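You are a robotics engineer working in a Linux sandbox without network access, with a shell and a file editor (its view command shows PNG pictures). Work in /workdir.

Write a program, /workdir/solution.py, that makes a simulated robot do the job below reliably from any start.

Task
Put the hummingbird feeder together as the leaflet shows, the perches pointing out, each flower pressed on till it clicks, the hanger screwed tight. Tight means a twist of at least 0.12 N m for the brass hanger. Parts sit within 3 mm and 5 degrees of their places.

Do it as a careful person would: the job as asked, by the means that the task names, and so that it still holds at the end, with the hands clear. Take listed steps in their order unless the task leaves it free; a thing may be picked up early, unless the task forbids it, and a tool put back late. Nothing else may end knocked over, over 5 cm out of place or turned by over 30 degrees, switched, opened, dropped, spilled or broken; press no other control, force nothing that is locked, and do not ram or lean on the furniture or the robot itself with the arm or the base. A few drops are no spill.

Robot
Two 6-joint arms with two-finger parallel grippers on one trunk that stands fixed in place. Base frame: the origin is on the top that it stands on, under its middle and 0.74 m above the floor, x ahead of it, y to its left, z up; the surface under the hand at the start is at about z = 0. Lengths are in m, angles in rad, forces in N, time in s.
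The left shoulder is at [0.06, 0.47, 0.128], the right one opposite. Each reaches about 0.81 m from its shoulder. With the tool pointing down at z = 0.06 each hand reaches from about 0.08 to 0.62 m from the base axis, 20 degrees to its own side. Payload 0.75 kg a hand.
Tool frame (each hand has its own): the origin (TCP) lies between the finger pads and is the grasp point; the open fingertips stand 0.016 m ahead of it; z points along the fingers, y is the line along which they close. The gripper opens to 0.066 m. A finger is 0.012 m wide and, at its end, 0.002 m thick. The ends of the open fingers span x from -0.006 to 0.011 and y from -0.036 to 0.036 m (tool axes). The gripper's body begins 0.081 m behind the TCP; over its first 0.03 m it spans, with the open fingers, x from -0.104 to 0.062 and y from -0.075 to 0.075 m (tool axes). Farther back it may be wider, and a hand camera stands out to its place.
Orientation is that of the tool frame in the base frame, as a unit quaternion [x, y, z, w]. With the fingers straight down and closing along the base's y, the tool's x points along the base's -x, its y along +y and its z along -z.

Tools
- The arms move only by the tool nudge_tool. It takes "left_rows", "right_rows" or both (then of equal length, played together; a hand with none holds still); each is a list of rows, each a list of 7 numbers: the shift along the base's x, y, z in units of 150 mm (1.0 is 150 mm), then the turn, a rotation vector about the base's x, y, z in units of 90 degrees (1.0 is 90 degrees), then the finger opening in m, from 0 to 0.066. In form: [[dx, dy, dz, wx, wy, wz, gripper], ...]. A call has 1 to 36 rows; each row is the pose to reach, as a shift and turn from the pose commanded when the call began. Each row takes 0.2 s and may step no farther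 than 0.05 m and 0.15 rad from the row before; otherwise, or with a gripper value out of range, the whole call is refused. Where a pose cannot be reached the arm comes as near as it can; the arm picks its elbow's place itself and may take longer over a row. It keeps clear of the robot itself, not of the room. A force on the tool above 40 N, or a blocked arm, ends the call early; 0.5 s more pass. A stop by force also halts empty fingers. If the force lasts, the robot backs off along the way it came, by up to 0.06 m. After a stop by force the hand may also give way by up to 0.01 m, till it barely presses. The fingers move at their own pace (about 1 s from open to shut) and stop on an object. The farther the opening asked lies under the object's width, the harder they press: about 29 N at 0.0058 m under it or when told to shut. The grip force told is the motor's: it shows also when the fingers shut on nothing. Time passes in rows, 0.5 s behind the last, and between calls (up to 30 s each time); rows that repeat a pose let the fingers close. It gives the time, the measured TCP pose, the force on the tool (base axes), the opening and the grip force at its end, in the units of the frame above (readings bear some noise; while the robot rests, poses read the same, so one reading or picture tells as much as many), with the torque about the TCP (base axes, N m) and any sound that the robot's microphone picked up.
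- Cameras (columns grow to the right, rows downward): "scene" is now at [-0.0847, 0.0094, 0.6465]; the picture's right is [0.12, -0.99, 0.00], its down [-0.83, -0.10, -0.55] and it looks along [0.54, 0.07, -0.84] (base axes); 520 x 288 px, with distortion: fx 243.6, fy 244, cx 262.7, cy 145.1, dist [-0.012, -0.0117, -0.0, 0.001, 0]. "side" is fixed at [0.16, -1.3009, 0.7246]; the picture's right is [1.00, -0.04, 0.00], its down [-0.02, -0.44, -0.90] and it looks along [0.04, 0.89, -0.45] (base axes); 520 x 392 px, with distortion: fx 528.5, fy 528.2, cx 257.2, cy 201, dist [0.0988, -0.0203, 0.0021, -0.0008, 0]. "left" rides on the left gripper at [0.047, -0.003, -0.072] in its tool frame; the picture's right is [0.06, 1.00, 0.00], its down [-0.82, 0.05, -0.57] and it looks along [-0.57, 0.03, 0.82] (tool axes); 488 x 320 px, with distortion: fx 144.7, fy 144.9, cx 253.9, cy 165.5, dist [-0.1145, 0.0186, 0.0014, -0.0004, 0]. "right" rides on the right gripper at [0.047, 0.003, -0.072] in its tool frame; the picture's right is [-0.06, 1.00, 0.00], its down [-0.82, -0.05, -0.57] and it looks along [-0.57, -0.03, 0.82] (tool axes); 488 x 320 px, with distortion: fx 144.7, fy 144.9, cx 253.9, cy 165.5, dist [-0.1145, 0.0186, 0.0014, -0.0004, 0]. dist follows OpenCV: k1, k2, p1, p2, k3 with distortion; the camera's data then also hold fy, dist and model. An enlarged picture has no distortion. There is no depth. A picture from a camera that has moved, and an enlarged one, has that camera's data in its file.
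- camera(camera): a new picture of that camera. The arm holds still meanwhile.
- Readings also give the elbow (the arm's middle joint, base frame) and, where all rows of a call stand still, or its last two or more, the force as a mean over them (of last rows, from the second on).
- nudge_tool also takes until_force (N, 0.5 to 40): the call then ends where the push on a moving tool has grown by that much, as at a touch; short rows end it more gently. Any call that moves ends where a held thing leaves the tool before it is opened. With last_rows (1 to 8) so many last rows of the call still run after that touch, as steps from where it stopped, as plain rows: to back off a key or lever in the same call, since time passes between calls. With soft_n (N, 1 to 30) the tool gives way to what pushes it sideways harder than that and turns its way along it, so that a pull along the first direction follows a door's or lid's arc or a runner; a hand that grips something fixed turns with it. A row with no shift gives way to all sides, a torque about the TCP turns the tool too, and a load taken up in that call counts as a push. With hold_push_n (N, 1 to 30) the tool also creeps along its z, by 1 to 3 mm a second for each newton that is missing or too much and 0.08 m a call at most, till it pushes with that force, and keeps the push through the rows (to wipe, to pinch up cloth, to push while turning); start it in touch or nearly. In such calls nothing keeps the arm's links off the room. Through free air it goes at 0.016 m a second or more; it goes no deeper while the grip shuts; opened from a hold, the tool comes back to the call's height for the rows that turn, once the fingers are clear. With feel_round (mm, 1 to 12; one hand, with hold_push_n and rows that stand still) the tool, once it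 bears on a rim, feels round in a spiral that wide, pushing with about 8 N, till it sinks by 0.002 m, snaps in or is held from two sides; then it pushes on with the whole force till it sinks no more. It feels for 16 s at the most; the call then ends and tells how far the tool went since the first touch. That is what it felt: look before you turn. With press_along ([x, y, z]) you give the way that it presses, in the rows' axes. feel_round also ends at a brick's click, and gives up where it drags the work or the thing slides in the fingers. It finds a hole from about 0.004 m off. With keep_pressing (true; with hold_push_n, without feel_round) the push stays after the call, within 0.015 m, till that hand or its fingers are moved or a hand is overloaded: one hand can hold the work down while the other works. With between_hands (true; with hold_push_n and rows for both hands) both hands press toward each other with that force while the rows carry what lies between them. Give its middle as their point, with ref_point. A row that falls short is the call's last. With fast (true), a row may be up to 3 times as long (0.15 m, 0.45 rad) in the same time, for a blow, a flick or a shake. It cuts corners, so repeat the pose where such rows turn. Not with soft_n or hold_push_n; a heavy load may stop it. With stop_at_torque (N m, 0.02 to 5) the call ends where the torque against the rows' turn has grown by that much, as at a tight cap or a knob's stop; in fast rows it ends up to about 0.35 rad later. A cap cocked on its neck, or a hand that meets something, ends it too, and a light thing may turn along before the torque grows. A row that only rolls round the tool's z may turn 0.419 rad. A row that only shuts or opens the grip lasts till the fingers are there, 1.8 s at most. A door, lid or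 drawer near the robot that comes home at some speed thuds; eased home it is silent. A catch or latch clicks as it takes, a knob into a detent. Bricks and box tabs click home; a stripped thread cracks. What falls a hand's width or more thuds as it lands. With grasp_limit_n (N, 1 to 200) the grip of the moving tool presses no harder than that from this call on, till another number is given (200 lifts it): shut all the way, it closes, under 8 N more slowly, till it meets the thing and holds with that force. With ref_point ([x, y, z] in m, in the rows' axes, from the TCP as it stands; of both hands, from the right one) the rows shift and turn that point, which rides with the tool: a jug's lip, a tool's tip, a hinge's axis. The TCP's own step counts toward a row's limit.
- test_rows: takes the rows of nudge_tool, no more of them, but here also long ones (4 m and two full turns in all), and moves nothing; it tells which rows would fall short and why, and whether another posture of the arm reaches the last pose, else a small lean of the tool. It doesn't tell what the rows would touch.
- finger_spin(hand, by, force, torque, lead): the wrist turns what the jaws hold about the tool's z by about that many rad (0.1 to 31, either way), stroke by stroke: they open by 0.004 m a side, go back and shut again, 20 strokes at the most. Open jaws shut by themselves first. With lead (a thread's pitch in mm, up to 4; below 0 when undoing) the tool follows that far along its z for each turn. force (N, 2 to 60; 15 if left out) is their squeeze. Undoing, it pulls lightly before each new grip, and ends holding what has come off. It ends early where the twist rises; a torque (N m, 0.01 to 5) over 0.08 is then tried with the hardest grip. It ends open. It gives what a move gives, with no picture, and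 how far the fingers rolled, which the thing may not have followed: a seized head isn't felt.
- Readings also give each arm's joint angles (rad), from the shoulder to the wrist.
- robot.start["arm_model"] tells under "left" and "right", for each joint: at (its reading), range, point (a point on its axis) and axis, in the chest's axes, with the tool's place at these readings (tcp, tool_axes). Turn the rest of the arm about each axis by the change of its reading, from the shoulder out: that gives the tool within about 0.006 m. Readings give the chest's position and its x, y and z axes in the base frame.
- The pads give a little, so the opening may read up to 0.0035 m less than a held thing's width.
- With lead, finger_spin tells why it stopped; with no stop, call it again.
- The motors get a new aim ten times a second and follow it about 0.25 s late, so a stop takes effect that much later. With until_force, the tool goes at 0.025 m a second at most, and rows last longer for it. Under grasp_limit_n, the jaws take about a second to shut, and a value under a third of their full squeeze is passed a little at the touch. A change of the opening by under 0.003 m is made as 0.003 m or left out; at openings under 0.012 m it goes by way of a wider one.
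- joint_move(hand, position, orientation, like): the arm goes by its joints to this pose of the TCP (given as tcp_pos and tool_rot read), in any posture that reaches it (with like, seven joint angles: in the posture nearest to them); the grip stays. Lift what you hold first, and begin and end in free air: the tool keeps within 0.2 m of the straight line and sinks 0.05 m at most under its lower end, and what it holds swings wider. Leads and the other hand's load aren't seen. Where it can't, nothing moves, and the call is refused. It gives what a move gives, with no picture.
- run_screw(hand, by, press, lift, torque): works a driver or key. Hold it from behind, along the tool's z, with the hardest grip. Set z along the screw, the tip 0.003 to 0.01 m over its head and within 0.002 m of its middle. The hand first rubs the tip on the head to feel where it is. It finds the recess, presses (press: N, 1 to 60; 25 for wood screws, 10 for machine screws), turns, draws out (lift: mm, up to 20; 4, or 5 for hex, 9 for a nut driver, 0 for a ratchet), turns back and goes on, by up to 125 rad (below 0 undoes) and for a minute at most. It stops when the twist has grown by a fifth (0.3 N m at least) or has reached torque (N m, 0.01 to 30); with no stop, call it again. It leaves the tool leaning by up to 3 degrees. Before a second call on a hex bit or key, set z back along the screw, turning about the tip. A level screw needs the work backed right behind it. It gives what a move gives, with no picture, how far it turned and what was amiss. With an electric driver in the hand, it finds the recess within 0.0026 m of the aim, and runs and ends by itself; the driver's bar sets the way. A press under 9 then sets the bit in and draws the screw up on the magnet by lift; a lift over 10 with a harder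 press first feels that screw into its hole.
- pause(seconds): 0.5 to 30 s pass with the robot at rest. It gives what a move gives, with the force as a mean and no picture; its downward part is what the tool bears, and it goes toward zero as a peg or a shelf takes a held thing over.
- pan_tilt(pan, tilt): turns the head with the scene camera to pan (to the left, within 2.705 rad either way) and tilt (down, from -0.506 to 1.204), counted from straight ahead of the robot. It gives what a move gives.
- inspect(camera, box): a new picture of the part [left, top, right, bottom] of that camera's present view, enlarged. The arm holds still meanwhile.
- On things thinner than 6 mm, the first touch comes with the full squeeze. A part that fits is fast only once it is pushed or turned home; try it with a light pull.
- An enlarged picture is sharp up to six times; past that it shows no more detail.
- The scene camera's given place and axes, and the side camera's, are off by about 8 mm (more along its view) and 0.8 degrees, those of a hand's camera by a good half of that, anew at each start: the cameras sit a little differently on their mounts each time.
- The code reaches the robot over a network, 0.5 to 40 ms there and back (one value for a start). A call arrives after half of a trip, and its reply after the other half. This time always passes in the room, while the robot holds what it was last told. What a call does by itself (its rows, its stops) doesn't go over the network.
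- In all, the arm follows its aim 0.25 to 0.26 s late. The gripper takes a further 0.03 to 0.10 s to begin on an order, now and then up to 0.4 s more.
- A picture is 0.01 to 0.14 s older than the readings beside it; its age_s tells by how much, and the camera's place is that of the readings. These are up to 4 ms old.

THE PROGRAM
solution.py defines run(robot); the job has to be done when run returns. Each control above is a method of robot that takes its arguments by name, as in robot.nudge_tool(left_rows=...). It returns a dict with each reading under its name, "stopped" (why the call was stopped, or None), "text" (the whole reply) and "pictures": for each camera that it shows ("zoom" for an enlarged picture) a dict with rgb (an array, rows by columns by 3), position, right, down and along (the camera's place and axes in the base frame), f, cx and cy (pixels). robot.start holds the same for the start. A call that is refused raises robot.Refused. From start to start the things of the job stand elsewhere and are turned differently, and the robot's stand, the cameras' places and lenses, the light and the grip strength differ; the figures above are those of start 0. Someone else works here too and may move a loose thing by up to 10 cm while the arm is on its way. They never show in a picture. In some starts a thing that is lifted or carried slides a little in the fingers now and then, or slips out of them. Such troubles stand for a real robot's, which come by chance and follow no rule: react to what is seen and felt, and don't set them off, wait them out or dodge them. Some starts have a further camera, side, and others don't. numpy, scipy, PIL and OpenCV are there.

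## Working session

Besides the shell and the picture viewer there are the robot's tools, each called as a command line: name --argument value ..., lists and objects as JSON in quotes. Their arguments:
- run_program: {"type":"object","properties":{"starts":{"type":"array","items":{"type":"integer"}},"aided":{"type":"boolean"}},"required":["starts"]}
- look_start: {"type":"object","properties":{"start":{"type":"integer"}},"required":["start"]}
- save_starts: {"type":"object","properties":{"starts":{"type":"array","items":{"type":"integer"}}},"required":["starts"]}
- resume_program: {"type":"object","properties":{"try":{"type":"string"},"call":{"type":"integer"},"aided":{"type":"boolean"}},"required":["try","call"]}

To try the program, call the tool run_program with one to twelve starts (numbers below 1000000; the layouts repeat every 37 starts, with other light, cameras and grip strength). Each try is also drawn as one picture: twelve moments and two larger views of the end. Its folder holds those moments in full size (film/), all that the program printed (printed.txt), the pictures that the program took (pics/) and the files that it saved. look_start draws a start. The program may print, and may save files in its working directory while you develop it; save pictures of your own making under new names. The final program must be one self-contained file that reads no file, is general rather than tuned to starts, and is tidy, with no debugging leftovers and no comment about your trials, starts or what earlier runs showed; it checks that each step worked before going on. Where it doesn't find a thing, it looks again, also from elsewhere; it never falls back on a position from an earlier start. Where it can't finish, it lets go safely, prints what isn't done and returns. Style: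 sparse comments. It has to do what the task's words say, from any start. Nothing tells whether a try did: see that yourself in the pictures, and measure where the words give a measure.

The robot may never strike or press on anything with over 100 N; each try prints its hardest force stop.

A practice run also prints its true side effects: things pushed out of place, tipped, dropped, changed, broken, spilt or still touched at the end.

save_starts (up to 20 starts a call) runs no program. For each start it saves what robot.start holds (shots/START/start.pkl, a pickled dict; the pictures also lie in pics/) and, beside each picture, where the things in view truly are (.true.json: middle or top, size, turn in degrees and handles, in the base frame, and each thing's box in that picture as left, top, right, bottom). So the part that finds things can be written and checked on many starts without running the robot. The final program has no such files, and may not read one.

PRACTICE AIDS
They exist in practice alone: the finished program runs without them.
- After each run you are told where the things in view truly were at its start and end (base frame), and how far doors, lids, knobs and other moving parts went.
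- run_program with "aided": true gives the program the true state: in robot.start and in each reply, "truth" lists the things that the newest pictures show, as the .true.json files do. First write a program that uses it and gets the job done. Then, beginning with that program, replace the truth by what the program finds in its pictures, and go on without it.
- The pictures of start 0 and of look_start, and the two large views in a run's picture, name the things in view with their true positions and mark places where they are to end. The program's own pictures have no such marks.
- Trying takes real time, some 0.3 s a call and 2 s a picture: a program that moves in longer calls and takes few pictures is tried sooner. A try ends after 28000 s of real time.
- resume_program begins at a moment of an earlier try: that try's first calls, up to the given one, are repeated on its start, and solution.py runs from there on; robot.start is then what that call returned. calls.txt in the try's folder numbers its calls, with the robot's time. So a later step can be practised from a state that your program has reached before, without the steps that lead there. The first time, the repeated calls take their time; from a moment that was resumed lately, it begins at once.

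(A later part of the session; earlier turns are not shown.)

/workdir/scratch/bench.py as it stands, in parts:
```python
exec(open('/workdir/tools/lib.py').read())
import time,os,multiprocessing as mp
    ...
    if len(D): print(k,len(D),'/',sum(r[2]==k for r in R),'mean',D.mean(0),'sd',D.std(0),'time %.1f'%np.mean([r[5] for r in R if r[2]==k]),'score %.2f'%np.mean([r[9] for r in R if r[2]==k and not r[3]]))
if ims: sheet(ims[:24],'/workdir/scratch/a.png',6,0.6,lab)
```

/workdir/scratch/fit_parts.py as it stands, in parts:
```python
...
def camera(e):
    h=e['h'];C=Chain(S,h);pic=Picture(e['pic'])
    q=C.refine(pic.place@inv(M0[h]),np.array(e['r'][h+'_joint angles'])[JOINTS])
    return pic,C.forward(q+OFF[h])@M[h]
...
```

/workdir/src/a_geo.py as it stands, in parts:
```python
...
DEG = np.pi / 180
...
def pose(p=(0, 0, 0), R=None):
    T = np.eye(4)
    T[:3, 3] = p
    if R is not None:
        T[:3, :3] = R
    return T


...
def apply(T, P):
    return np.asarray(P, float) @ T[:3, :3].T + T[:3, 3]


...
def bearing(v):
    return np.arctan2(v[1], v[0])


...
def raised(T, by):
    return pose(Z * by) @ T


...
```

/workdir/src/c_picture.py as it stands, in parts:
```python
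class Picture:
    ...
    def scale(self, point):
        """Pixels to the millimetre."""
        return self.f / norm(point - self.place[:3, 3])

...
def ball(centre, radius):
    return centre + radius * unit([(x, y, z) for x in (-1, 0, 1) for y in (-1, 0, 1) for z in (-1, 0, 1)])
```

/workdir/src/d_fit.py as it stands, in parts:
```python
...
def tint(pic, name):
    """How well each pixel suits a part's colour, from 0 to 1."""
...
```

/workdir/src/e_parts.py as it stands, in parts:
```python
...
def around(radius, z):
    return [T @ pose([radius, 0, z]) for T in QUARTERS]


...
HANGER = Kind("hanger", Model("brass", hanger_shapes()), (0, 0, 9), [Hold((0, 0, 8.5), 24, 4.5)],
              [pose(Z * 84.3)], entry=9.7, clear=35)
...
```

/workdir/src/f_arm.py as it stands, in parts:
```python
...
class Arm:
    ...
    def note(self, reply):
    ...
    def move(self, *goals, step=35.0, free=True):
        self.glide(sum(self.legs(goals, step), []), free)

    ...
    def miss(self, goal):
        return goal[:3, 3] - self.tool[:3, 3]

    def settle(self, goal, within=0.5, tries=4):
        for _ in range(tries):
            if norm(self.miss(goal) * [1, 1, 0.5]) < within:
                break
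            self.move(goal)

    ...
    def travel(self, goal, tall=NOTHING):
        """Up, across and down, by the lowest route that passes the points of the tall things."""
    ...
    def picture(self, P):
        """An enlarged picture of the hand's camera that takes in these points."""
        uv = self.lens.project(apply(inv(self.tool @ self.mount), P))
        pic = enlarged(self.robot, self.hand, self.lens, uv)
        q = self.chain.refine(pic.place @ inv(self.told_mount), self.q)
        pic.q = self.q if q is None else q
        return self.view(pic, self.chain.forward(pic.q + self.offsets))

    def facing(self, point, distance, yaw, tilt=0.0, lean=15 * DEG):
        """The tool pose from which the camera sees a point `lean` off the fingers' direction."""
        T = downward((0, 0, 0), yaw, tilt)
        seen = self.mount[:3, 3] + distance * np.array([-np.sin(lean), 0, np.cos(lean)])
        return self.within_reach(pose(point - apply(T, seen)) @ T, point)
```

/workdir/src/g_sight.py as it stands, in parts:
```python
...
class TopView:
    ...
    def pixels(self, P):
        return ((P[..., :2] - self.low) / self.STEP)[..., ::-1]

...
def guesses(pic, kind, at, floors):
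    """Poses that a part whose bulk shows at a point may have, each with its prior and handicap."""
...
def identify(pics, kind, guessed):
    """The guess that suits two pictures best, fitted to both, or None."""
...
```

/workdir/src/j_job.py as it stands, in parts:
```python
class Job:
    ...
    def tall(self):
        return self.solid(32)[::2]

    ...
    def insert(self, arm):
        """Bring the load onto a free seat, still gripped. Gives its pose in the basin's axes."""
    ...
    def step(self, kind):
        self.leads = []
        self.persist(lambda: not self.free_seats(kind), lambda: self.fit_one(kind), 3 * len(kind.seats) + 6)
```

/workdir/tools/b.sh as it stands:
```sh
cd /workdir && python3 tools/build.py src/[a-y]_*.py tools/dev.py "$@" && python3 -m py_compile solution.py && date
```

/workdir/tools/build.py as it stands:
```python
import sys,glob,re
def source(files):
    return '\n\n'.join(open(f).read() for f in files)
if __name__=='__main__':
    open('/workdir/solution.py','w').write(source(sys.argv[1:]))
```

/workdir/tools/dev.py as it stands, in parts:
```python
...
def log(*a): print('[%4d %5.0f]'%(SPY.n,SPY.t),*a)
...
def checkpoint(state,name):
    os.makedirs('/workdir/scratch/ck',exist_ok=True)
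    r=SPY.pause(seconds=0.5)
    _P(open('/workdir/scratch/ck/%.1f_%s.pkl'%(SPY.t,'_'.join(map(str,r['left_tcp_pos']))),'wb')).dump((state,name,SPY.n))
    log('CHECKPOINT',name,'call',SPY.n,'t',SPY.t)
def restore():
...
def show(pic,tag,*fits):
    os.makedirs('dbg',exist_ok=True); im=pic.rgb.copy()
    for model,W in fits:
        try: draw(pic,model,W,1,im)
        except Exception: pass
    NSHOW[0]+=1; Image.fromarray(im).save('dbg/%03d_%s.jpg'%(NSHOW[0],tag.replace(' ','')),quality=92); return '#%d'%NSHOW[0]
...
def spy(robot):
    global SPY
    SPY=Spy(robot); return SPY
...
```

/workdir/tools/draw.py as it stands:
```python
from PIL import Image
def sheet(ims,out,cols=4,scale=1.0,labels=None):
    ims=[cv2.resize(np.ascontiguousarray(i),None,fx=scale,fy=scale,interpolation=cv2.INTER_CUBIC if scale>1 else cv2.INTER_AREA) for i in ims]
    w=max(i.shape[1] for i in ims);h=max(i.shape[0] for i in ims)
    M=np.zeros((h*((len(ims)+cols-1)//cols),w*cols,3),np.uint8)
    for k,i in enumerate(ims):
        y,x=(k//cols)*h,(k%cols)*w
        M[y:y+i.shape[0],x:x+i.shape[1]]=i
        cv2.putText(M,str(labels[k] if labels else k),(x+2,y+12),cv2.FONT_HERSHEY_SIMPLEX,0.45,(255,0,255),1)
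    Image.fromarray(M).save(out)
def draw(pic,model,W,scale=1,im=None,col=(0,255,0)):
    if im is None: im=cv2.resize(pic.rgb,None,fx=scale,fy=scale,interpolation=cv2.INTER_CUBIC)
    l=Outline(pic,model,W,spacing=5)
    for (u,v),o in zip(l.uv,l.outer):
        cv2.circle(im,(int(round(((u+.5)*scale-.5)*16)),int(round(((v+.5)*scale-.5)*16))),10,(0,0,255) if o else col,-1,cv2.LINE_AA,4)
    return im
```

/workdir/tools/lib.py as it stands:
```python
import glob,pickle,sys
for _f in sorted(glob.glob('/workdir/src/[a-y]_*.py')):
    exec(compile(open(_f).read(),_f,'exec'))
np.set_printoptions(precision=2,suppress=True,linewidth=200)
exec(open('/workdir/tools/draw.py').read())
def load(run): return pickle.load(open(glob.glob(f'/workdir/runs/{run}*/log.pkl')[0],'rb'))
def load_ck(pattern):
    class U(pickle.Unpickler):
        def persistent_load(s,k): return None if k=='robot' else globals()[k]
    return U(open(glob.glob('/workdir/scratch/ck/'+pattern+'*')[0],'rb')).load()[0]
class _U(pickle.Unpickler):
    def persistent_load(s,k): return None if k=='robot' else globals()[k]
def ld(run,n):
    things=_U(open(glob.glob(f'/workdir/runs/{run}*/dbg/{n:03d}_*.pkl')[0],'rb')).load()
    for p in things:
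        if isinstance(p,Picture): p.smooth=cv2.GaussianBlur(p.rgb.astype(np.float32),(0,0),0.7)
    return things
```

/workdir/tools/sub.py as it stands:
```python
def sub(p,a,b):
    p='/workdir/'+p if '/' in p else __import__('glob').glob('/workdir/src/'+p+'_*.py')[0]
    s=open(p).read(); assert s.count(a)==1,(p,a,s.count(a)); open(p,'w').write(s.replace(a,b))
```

View /workdir/runs/026_start1/film.png

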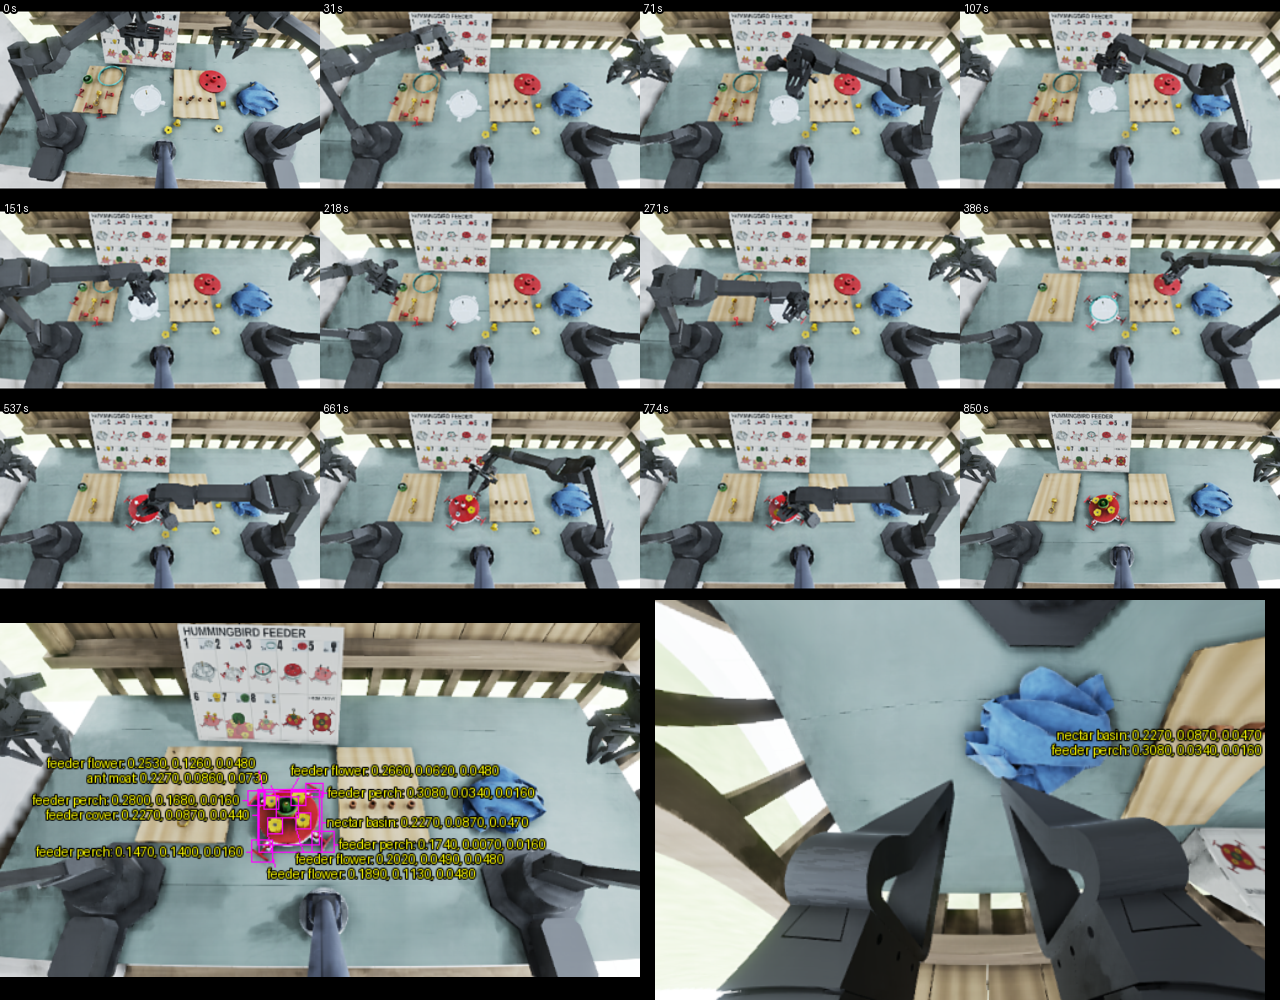

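```bash
cd /workdir && grep -h "TRUTH feeder perch" runs/02[2-6]*/log.txt runs/02[2-6]*/printed.txt runs/01*/printed.txt 2>/dev/null | sed 's/.*z \([0-9]*\) \(\[.*\]\) yaw \(.*\) tilt/\1 \2 yaw \3 tilt/' | sort | uniq -c; grep -h "follow perch" runs/026_start{1,17}/log.txt | cut -c1-120; grep -h "follow cover\|follow gasket" runs/026_*/log.txt | cut -c1-120
```

```text
      1 16 [0.006, 0.025] yaw -1.0 tilt 5
      4 16 [0.006, 0.025] yaw 0.0 tilt 4
     71 16 [0.006, 0.025] yaw 0.0 tilt 5
      1 16 [0.006, 0.025] yaw 1.0 tilt 4
      1 16 [0.006, 0.025] yaw 1.0 tilt 5
      1 16 [0.007, 0.024] yaw 0.0 tilt 1
      1 16 [0.007, 0.024] yaw 0.0 tilt 2
      1 16 [0.007, 0.024] yaw 1.0 tilt 2
      1 16 [0.007, 0.025] yaw 0.0 tilt 2
      7 16 [0.007, 0.025] yaw 0.0 tilt 3
      3 16 [0.008, 0.024] yaw 0.0 tilt 0
[ 150   175]   follow perch #44 score 0.99/0.78 share 0.84 [ 1.3  0.7  0.9  1.  -0.  -0. ]
[ 169   201]   follow perch #48 score 0.93/0.82 share 0.94 [ 0.6 -0.2 -0.1 -0.1  0.7 -0.2]
[ 180   218]   follow perch #51 score 0.95/0.92 share 1.00 [ 0.2  0.3  0.4  0.1 -0.7 -0. ]
[ 199   239]   follow perch #55 score 0.98/0.92 share 0.96 [-0.2  0.1 -0.6 -0.5  1.7  0. ]
[ 209   255]   follow perch #58 score 0.94/0.90 share 1.00 [-0.5  0.1 -0.   0.   0.1  0.3]
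[ 233   280]   follow perch #62 score 0.97/0.88 share 0.97 [-0.1 -0.3 -0.5 -0.4  1.9  0.2]
[ 242   296]   follow perch #65 score 0.92/0.82 share 1.00 [-0.6  0.2 -0.1 -0.6  0.2  0.1]
[ 261   322]   follow perch #69 score 0.99/0.92 share 0.95 [-0.6 -0.3 -0.3 -0.7  4.3  0.1]
[  90   100]   follow perch #29 score 0.96/0.85 share 0.84 [-0.2  0.8 -0.1  0.3  0.2  0.3]
[ 145   160]   follow perch #35 score 0.95/0.90 share 1.00 [ 0.   0.3  0.3 -0.   4.2 -0.1]
[ 152   176]   follow perch #38 score 0.94/0.95 share 0.85 [ 1.2 -0.8  0.7 -0.3 -0.  -0. ]
[ 175   202]   follow perch #42 score 0.95/0.94 share 0.99 [ 0.2  0.   0.2  0.9  3.9 -0.2]
[ 181   216]   follow perch #45 score 0.84/0.84 share 0.82 [0.6 0.5 0.5 0.6 0.7 0.2]
[ 210   242]   follow perch #49 score 0.93/0.93 share 0.89 [ 0.7  0.3  0.1  0.5 -0.2  0.7]
[ 216   254]   follow perch #52 score 0.97/0.87 share 0.85 [ 0.2 -0.4  1.3 -1.1 -1.  -0.5]
[ 239   280]   follow perch #56 score 0.96/0.96 share 0.95 [ 0.5 -0.  -0.1  0.8  2.7 -0.3]
[ 275   341]   follow gasket #74 score 0.96/0.86 share 0.76 [-0.3 -0.2  0.4  0.2 -0.   0.5]
[ 296   366]   follow gasket #78 score 0.85/0.83 share 0.97 [ 1.  -0.9 -0.1  0.5  0.6 -4.2]
[ 309   382]   follow cover #83 score 1.00/0.78 share 0.81 [ 0.1  0.4 -0.  -0.3 -0.3  0.1]
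[ 330   405]   follow cover #87 score 0.97/0.81 share 1.00 [-0.9  0.   2.   0.2 -0.1  0.9]
[ 252   296]   follow gasket #61 score 0.94/0.88 share 0.72 [ 0.5  0.1 -0.  -0.1  0.1 -0.1]
[ 276   323]   follow gasket #65 score 0.83/0.89 share 0.97 [ 1.8 -0.  -0.1 -0.2  0.6 -7.7]
[ 289   342]   follow cover #70 score 1.00/0.92 share 0.79 [ 0.8  1.1  0.6 -0.1 -0.8 -0.2]
[ 315   370]   follow cover #74 score 0.95/0.88 share 0.96 [ 0.6  0.4  2.5  0.1  0.4 -0.1]
[ 293   328]   follow gasket #67 score 0.88/0.95 share 0.69 [-1.3 -0.1  0.1 -0.5 -0.2  4.1]
[ 320   357]   follow gasket #71 score 0.46/0.68 share 0.94 [  1.5  -1.5  -0.1  -0.2  -0.6 -13.5]
[ 326   365]   follow gasket #75 score 0.82/0.90 share 0.87 [ 1.2 -1.4  0.1 -0.5  0.7 -2.2]
[ 339   382]   follow cover #80 score 1.00/0.86 share 0.83 [-1.4 -0.9 -0.   0.2  0.2 -0.1]
[ 364   417]   follow cover #86 score 0.98/0.99 share 0.79 [ 0.5  1.3 -0.5  0.4  0.4  0.1]
[ 392   449]   follow cover #90 score 0.96/0.95 share 0.99 [ 0.6 -0.1  2.8  0.1 -0.3 -1.5]
[ 261   302]   follow gasket #65 score 0.98/0.87 share 0.66 [ -9.3   7.1  -0.4  -0.   -0.  -10.1]
[ 281   324]   follow gasket #70 score 0.96/0.92 share 0.74 [-0.1  0.5 -0.5 -0.5  0.  -0.9]
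[ 315   358]   follow gasket #74 score 0.97/0.75 share 0.97 [ 1.7  0.5 -0.1 -0.1  0.9  0.1]
[ 328   376]   follow cover #79 score 1.00/0.91 share 0.81 [-1.9  0.5 -0.4 -0.  -0.5 -0.1]
[ 362   406]   follow cover #85 score 0.95/0.88 share 1.00 [-0.   0.1  2.5  0.7  0.4  0.5]
```

```bash
cd /workdir && grep -H "TRUTH feeder cover\|TRUTH basin gasket" runs/0*/log.txt runs/0*/printed.txt 2>/dev/null | sed 's/\/[a-z]*.txt.*TRUTH//; s/ r .* z/ z/; s/yaw.*tilt/tilt/' | sort | uniq -c; grep -h "TRUTH bee" runs/026*/log.txt | sed 's/.* z/z/; s/yaw.*tilt/tilt/' | sort | uniq -c
```

```text
      2 runs/023_start0 basin gasket z 27 [0.022, 0.033] tilt 0
      1 runs/023_start0 feeder cover z 44 [0.027, 0.061] tilt 0
      2 runs/023_start1 basin gasket z 27 [0.022, 0.033] tilt 0
      1 runs/023_start1 feeder cover z 44 [0.027, 0.061] tilt 0
      2 runs/023_start2 basin gasket z 27 [0.022, 0.033] tilt 0
      1 runs/023_start2 feeder cover z 44 [0.027, 0.061] tilt 0
      2 runs/023_start3 basin gasket z 27 [0.022, 0.033] tilt 0
      1 runs/023_start3 feeder cover z 44 [0.027, 0.061] tilt 0
      3 runs/024_start1 basin gasket z 27 [0.022, 0.033] tilt 0
      2 runs/024_start1 feeder cover z 44 [0.027, 0.061] tilt 0
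      3 runs/024_start3 basin gasket z 27 [0.022, 0.033] tilt 0
      2 runs/024_start3 feeder cover z 44 [0.027, 0.061] tilt 0
      1 runs/026_start1 basin gasket z 27 [0.022, 0.033] tilt 0
      1 runs/026_start1 feeder cover z 44 [0.027, 0.061] tilt 0
      1 runs/026_start17 basin gasket z 27 [0.022, 0.033] tilt 0
      1 runs/026_start17 feeder cover z 44 [0.027, 0.061] tilt 0
      1 runs/026_start2 basin gasket z 27 [0.022, 0.033] tilt 0
      1 runs/026_start2 feeder cover z 44 [0.027, 0.061] tilt 0
     12 z 42 [0.029, 0.054] tilt 0
```

```bash
cd /workdir && python3 - <<'E'
import sys; sys.path.insert(0,'tools')
from sub import sub
sub('e','[pose(Z * 25.3)], spins=4, entry=13.3, clear=82','[pose(Z * 27)], spins=4, entry=11.7, clear=80')
sub('e','around(46, 30.3), entry=15.3','around(46, 29.6), entry=16')
sub('e','''[pose(Z * 59.3)],
            entry=34.7, clear=58''','''[pose(Z * 60.8)],
            entry=33.2, clear=56''')
sub('e','[pose(Z * 84.3)], entry=9.7','[pose(Z * 85.8)], entry=8.2')
E
cat > scratch/exp.py <<'E'
def watch(job,tag):
    arm=job.arms[1]
    pic=arm.picture(ball(apply(job.basin,[0,0,95]),40)); return show(pic,tag)
def post(job):
    arm=job.arms[1]; at=apply(job.basin,[0,0,90]); arm.opening=66
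    arm.travel(arm.facing(at,230,bearing(arm.shoulder-at),55*DEG),job.tall())
_lower=Job.lower
def lower(job,arm,T,offsets):
    kind=arm.load.kind
    if kind is not HANGER: return _lower(job,arm,T,offsets)
    post(job)
    arm.move(raised(T,kind.entry+3.5),step=12); arm.settle(raised(T,kind.entry+3.5),0.4,6)
    log('hover',-arm.miss(T),watch(job,'hover'))
    for z in (8,6,4,2,0,-2):
        arm.move(raised(T,z),free=False,step=2); log('  z',z,-arm.miss(T),arm.force)
    log(watch(job,'down'))
    return True
Job.lower=lower
def screw(job,arm,goal,T):
    checkpoint(job,'on rod')
    h=arm.hand
    for k in range(8):
        r=SPY.finger_spin(hand=h,by=6.28,force=15,lead=1.5); arm.note(r)
        log('spin',-arm.miss(T),arm.force,r[h+'_torque'],r[h+'_joint angles'][-1],arm.gap,r['stopped'],watch(job,'spin'))
        if k==0: log(r['text'])
        T_=SPY.camera(camera='scene')['truth']; T_=T_['things'] if isinstance(T_,dict) else T_
        log([ (t['centre'],t['yaw']) for t in T_ if 'nectar' in t['name']])
    raise SystemExit
Job.screw=screw
def run(robot):
    robot=spy(robot); job,name=restore(); job.troubles=0
    job.step(HANGER)
E
sh tools/b.sh scratch/exp.py
```

```text
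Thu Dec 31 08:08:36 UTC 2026
```

resume_program --try "026_start1" --call 715 --aided true

```text
start 1: the program crashed; ended at 1056 s after 192 calls; force stops 0; side effects: none; picture: runs/027_start1/film.png
truly, at the start (base frame, m): nectar basin middle [0.256, 0.094, 0.047], turned 124.0 degrees; feeder perch middle [0.16, 0.312, 0.017], turned -167.0 degrees; feeder perch middle [0.193, 0.383, 0.018], turned 90.0 degrees; feeder perch middle [0.268, 0.293, 0.018], turned 90.0 degrees; feeder perch middle [0.273, 0.449, 0.018], turned 161.0 degrees; basin gasket middle [0.391, 0.314, 0.015], turned -90.0 degrees; feeder cover middle [0.386, -0.254, 0.027], turned 172.0 degrees; bee guard middle [0.463, -0.132, 0.023], turned 164.0 degrees; bee guard middle [0.236, -0.107, 0.023], turned 102.0 degrees; bee guard middle [0.271, -0.137, 0.023], turned 82.0 degrees; bee guard middle [0.396, -0.023, 0.013], turned -23.0 degrees; ant moat middle [0.355, 0.432, 0.023], turned -90.0 degrees; feeder flower middle [0.096, -0.017, 0.011], turned 113.0 degrees; feeder flower middle [0.136, -0.059, 0.014], turned -108.0 degrees; feeder flower middle [0.248, -0.29, 0.014], turned 7.0 degrees; feeder flower middle [0.114, -0.248, 0.011], turned 178.0 degrees
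truly, at the end (base frame, m): nectar basin middle [0.227, 0.087, 0.047], turned 102.0 degrees; feeder perch middle [0.308, 0.034, 0.016], turned -33.0 degrees; feeder perch middle [0.174, 0.007, 0.016], turned -123.0 degrees; feeder perch middle [0.147, 0.14, 0.016], turned 147.0 degrees; feeder perch middle [0.28, 0.168, 0.016], turned 57.0 degrees; basin gasket middle [0.227, 0.088, 0.027], turned 146.0 degrees; feeder cover middle [0.227, 0.087, 0.044], turned -168.0 degrees; bee guard middle [0.266, 0.062, 0.042], turned -177.0 degrees; bee guard middle [0.253, 0.125, 0.042], turned -96.0 degrees; bee guard middle [0.19, 0.113, 0.042], turned -177.0 degrees; bee guard middle [0.203, 0.049, 0.042], turned 98.0 degrees; ant moat middle [0.227, 0.086, 0.073], turned -91.0 degrees; feeder flower middle [0.202, 0.049, 0.048], turned 27.0 degrees; feeder flower middle [0.189, 0.113, 0.048], turned 176.0 degrees; feeder flower middle [0.266, 0.062, 0.048], turned -94.0 degrees; feeder flower middle [0.253, 0.126, 0.048], turned -92.0 degrees
Trying again: the left arm cannot reach [376. 401.  32.]
Traceback (most recent call last):
  File "solution.py", line 2064, in run
    job.step(HANGER)
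    ~~~~~~~~^^^^^^^^
  File "solution.py", line 1873, in step
    self.persist(lambda: not self.free_seats(kind), lambda: self.fit_one(kind), 3 * len(kind.seats) + 6)
    ~~~~~~~~~~~~^^^^^^^^^^^^^^^^^^^^^^^^^^^^^^^^^^^^^^^^^^^^^^^^^^^^^^^^^^^^^^^^^^^^^^^^^^^^^^^^^^^^^^^^
  File "solution.py", line 1819, in persist
    raise Trouble("too many attempts have failed")
<run_path>.Trouble: too many attempts have failed
```

```bash
cd /workdir; grep -v "feeder #" runs/027_start1/log.txt | cut -c1-200 | head -70
```

```text
restore /workdir/scratch/ck/850.1_0.2674_0.5503_0.2055.pkl 0.00014142135623729392
[ 720   850] survey #2
[ 725   856] identify hanger #3 #4 score 0.79/0.75 share 1.00 [281.3 348.7  25.2] tilt 100@176 yaw -94
[ 727   858]   grasp left aside width 24 pitch 60 tilt 40 side 176 skew [0. 0. 0.] tests 2
[ 730   861]   follow hanger #5 score 0.85/0.74 share 1.00 [ 0.3 -0.8  0.1 -0.8 -0.5 -0.3]
[ 737   868]   picked gap 24.1 force 27.1
[ 738   868]   held #6 score 0.94/0.76 share 0.96 hold moved [ 0.6 -0.  -0.2] [-3.5  0.5  2.7]
[ 745   877]   set down [391.4 398.6  22.7] tilt 94@179 yaw -91
[ 749   883] identify hanger #7 #8 score 0.79/0.53 share 1.00 [389.6 396.5  24.7] tilt 99@178 yaw -90
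[ 749   883]   grasp left aside width 24 pitch 72 tilt 27 side 178 skew [0. 0. 0.] tests 3
[ 751   886]   follow hanger #9 score 0.84/0.77 share 1.00 [ 0.8 -0.9 -0.2 -0.4 -0.5  1.1]
[ 755   891]   picked gap 23.5 force 27.2
[ 756   891]   held #10 score 0.89/0.88 share 0.91 hold moved [-0.1 -0.2  0.3] [-3.8  1.1  1.5]
[ 763   899]   set down [390.9 397.8  22.1] tilt 93@180 yaw -89
[ 767   904] identify hanger #11 #12 score 0.80/0.62 share 1.00 [388.8 402.5  25. ] tilt 98@-177 yaw -89
[ 767   904]   grasp left aside width 24 pitch 60 tilt 38 side 183 skew [0. 0. 0.] tests 3
[ 769   907]   follow hanger #13 score 0.80/0.84 share 1.00 [ 0.3 -1.7 -0.   0.2 -0.5 -0.1]
Trying again: the left arm cannot reach [376. 401.  32.]
[ 780   915] survey #15
[ 784   922] identify hanger #16 #17 score 0.78/0.83 share 1.00 [388.9 402.7  24.3] tilt 98@-177 yaw -89
[ 784   922]   grasp left aside width 24 pitch 84 tilt 14 side 183 skew [0. 0. 0.] tests 3
[ 786   924]   follow hanger #18 score 0.84/0.94 share 1.00 [ 0.4 -0.4 -0.3  0.2 -0.2 -0.6]
[ 792   931]   picked gap 23.8 force 26.9
[ 793   931]   held #19 score 0.86/0.84 share 0.98 hold moved [ 0.2 -0.  -0.2] [ 2.8  0.6 -0.2]
[ 800   939]   set down [399.1 290.   22.9] tilt 94@160 yaw -111
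[ 804   943] identify hanger #20 #21 score 0.69/0.82 share 1.00 [395.8 288.7  25.3] tilt 98@159 yaw -110
[ 804   943]   grasp left aside width 24 pitch 84 tilt 14 side 159 skew [0. 0. 0.] tests 3
[ 806   946]   follow hanger #22 score 0.74/0.84 share 1.00 [ 0.5 -0.8  0.2  0.7 -0.3  1.1]
[ 811   951]   picked gap 23.5 force 26.8
[ 812   951]   held #23 score 0.90/0.92 share 0.92 hold moved [-0.4 -0.1  0.5] [-9.6  2.7  1.3]
[ 819   959]   set down [399.4 289.2  22.6] tilt 94@160 yaw -109
[ 823   963] identify hanger #24 #25 score 0.75/0.71 share 1.00 [399.2 294.4  24.4] tilt 98@163 yaw -109
[ 823   963]   grasp left aside width 24 pitch 84 tilt 14 side 163 skew [0. 0. 0.] tests 3
[ 825   966]   follow hanger #26 score 0.79/0.85 share 1.00 [ 0.4 -0.5 -0.2 -0.4 -0.2 -1.1]
[ 830   971]   picked gap 23.8 force 27.0
[ 831   971]   held #27 score 0.92/0.93 share 0.94 hold moved [ 0.1 -0.1 -0.1] [ 1.9  0.8 -0.1]
[ 838   979]   set down [400.3 290.   22.6] tilt 94@160 yaw -111
[ 842   984] identify hanger #28 #29 score 0.73/0.73 share 1.00 [396.5 286.6  24.8] tilt 99@157 yaw -111
[ 842   984]   grasp left aside width 24 pitch 72 tilt 27 side 157 skew [0. 0. 0.] tests 3
[ 844   986]   follow hanger #30 score 0.85/0.83 share 1.00 [ 0.1 -0.8 -0.2 -0.2 -0.2  1.8]
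[ 848   991]   picked gap 23.8 force 26.8
[ 849   991]   held #31 score 0.86/0.89 share 0.94 hold moved [ 0.4 -0.2 -0.2] [-0.7  0.6 -0.6]
[ 856   999]   set down [400.2 288.6  22.7] tilt 94@161 yaw -109
[ 860  1004] identify hanger #32 #33 NONE
[ 862  1006] identify hanger #34 #35 NONE
[ 868  1008] survey #37
[ 872  1015] identify hanger #38 #39 NONE
[ 874  1019] identify hanger #40 #41 score 0.78/0.98 share 1.00 [397.5 288.1  24.6] tilt 99@159 yaw -109
[ 874  1019]   grasp left aside width 24 pitch 72 tilt 27 side 159 skew [0. 0. 0.] tests 3
[ 876  1022]   follow hanger #42 score 0.83/0.91 share 1.00 [ 0.5 -0.5 -0.1 -0.1  0.   0.7]
[ 880  1027]   picked gap 23.8 force 26.7
[ 881  1027]   held #43 score 0.91/0.91 share 0.94 hold moved [-0.1 -0.2 -0.1] [-4.4  1.   0.8]
[ 888  1035]   set down [390.5 394.9  22.3] tilt 94@161 yaw -108
[ 892  1040] identify hanger #44 #45 score 0.73/0.77 share 1.00 [390.4 399.9  24.8] tilt 98@164 yaw -108
[ 892  1040]   grasp left aside width 24 pitch 72 tilt 26 side 164 skew [0. 0. 0.] tests 3
[ 894  1042]   follow hanger #46 score 0.86/0.80 share 1.00 [ 0.1 -1.2  0.  -0.6  0.1 -0.8]
[ 898  1047]   picked gap 23.8 force 27.6
[ 899  1047]   held #47 score 0.89/0.95 share 0.95 hold moved [-0.2 -0.1  0. ] [-7.3 -0.2  2.5]
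[ 907  1056]   set down [391.6 395.8  21.8] tilt 94@160 yaw -110
```

```bash
cd /workdir && cat > scratch/t1.py <<'E'
exec(open('/workdir/tools/lib.py').read())
ims=[]
for n in (4,21,33,39):
    pic,other,kind,(at,floors),t=ld('027_start1',n)
    fit=identify([pic,other],kind,guesses(pic,kind,at,floors))
    for p in (pic,other):
        k=3; im=draw(p,kind.model,fit.W,k) if fit else cv2.resize(p.rgb,None,fx=k,fy=k,interpolation=cv2.INTER_CUBIC)
        c=apply(fit.W,[0,0,36]) if fit else at
        u,v=(p.pixels(c)[0]*k).astype(int); r=int(48*p.scale(at)*k)
        im=np.pad(im,((r,r),(r,r),(0,0)))[v:v+2*r,u:u+2*r]
        ims.append(cv2.resize(im,(460,460),interpolation=cv2.INTER_AREA))
    if n in (4,21):
        for p in (pic,other): ims.append(cv2.resize(np.repeat((tint(p,'brass')*255).astype(np.uint8)[...,None],3,2),(460,302)))
sheet(ims,'/workdir/scratch/a.png',4,1)
E
python3 scratch/t1.py
```

```text
(no output)
```

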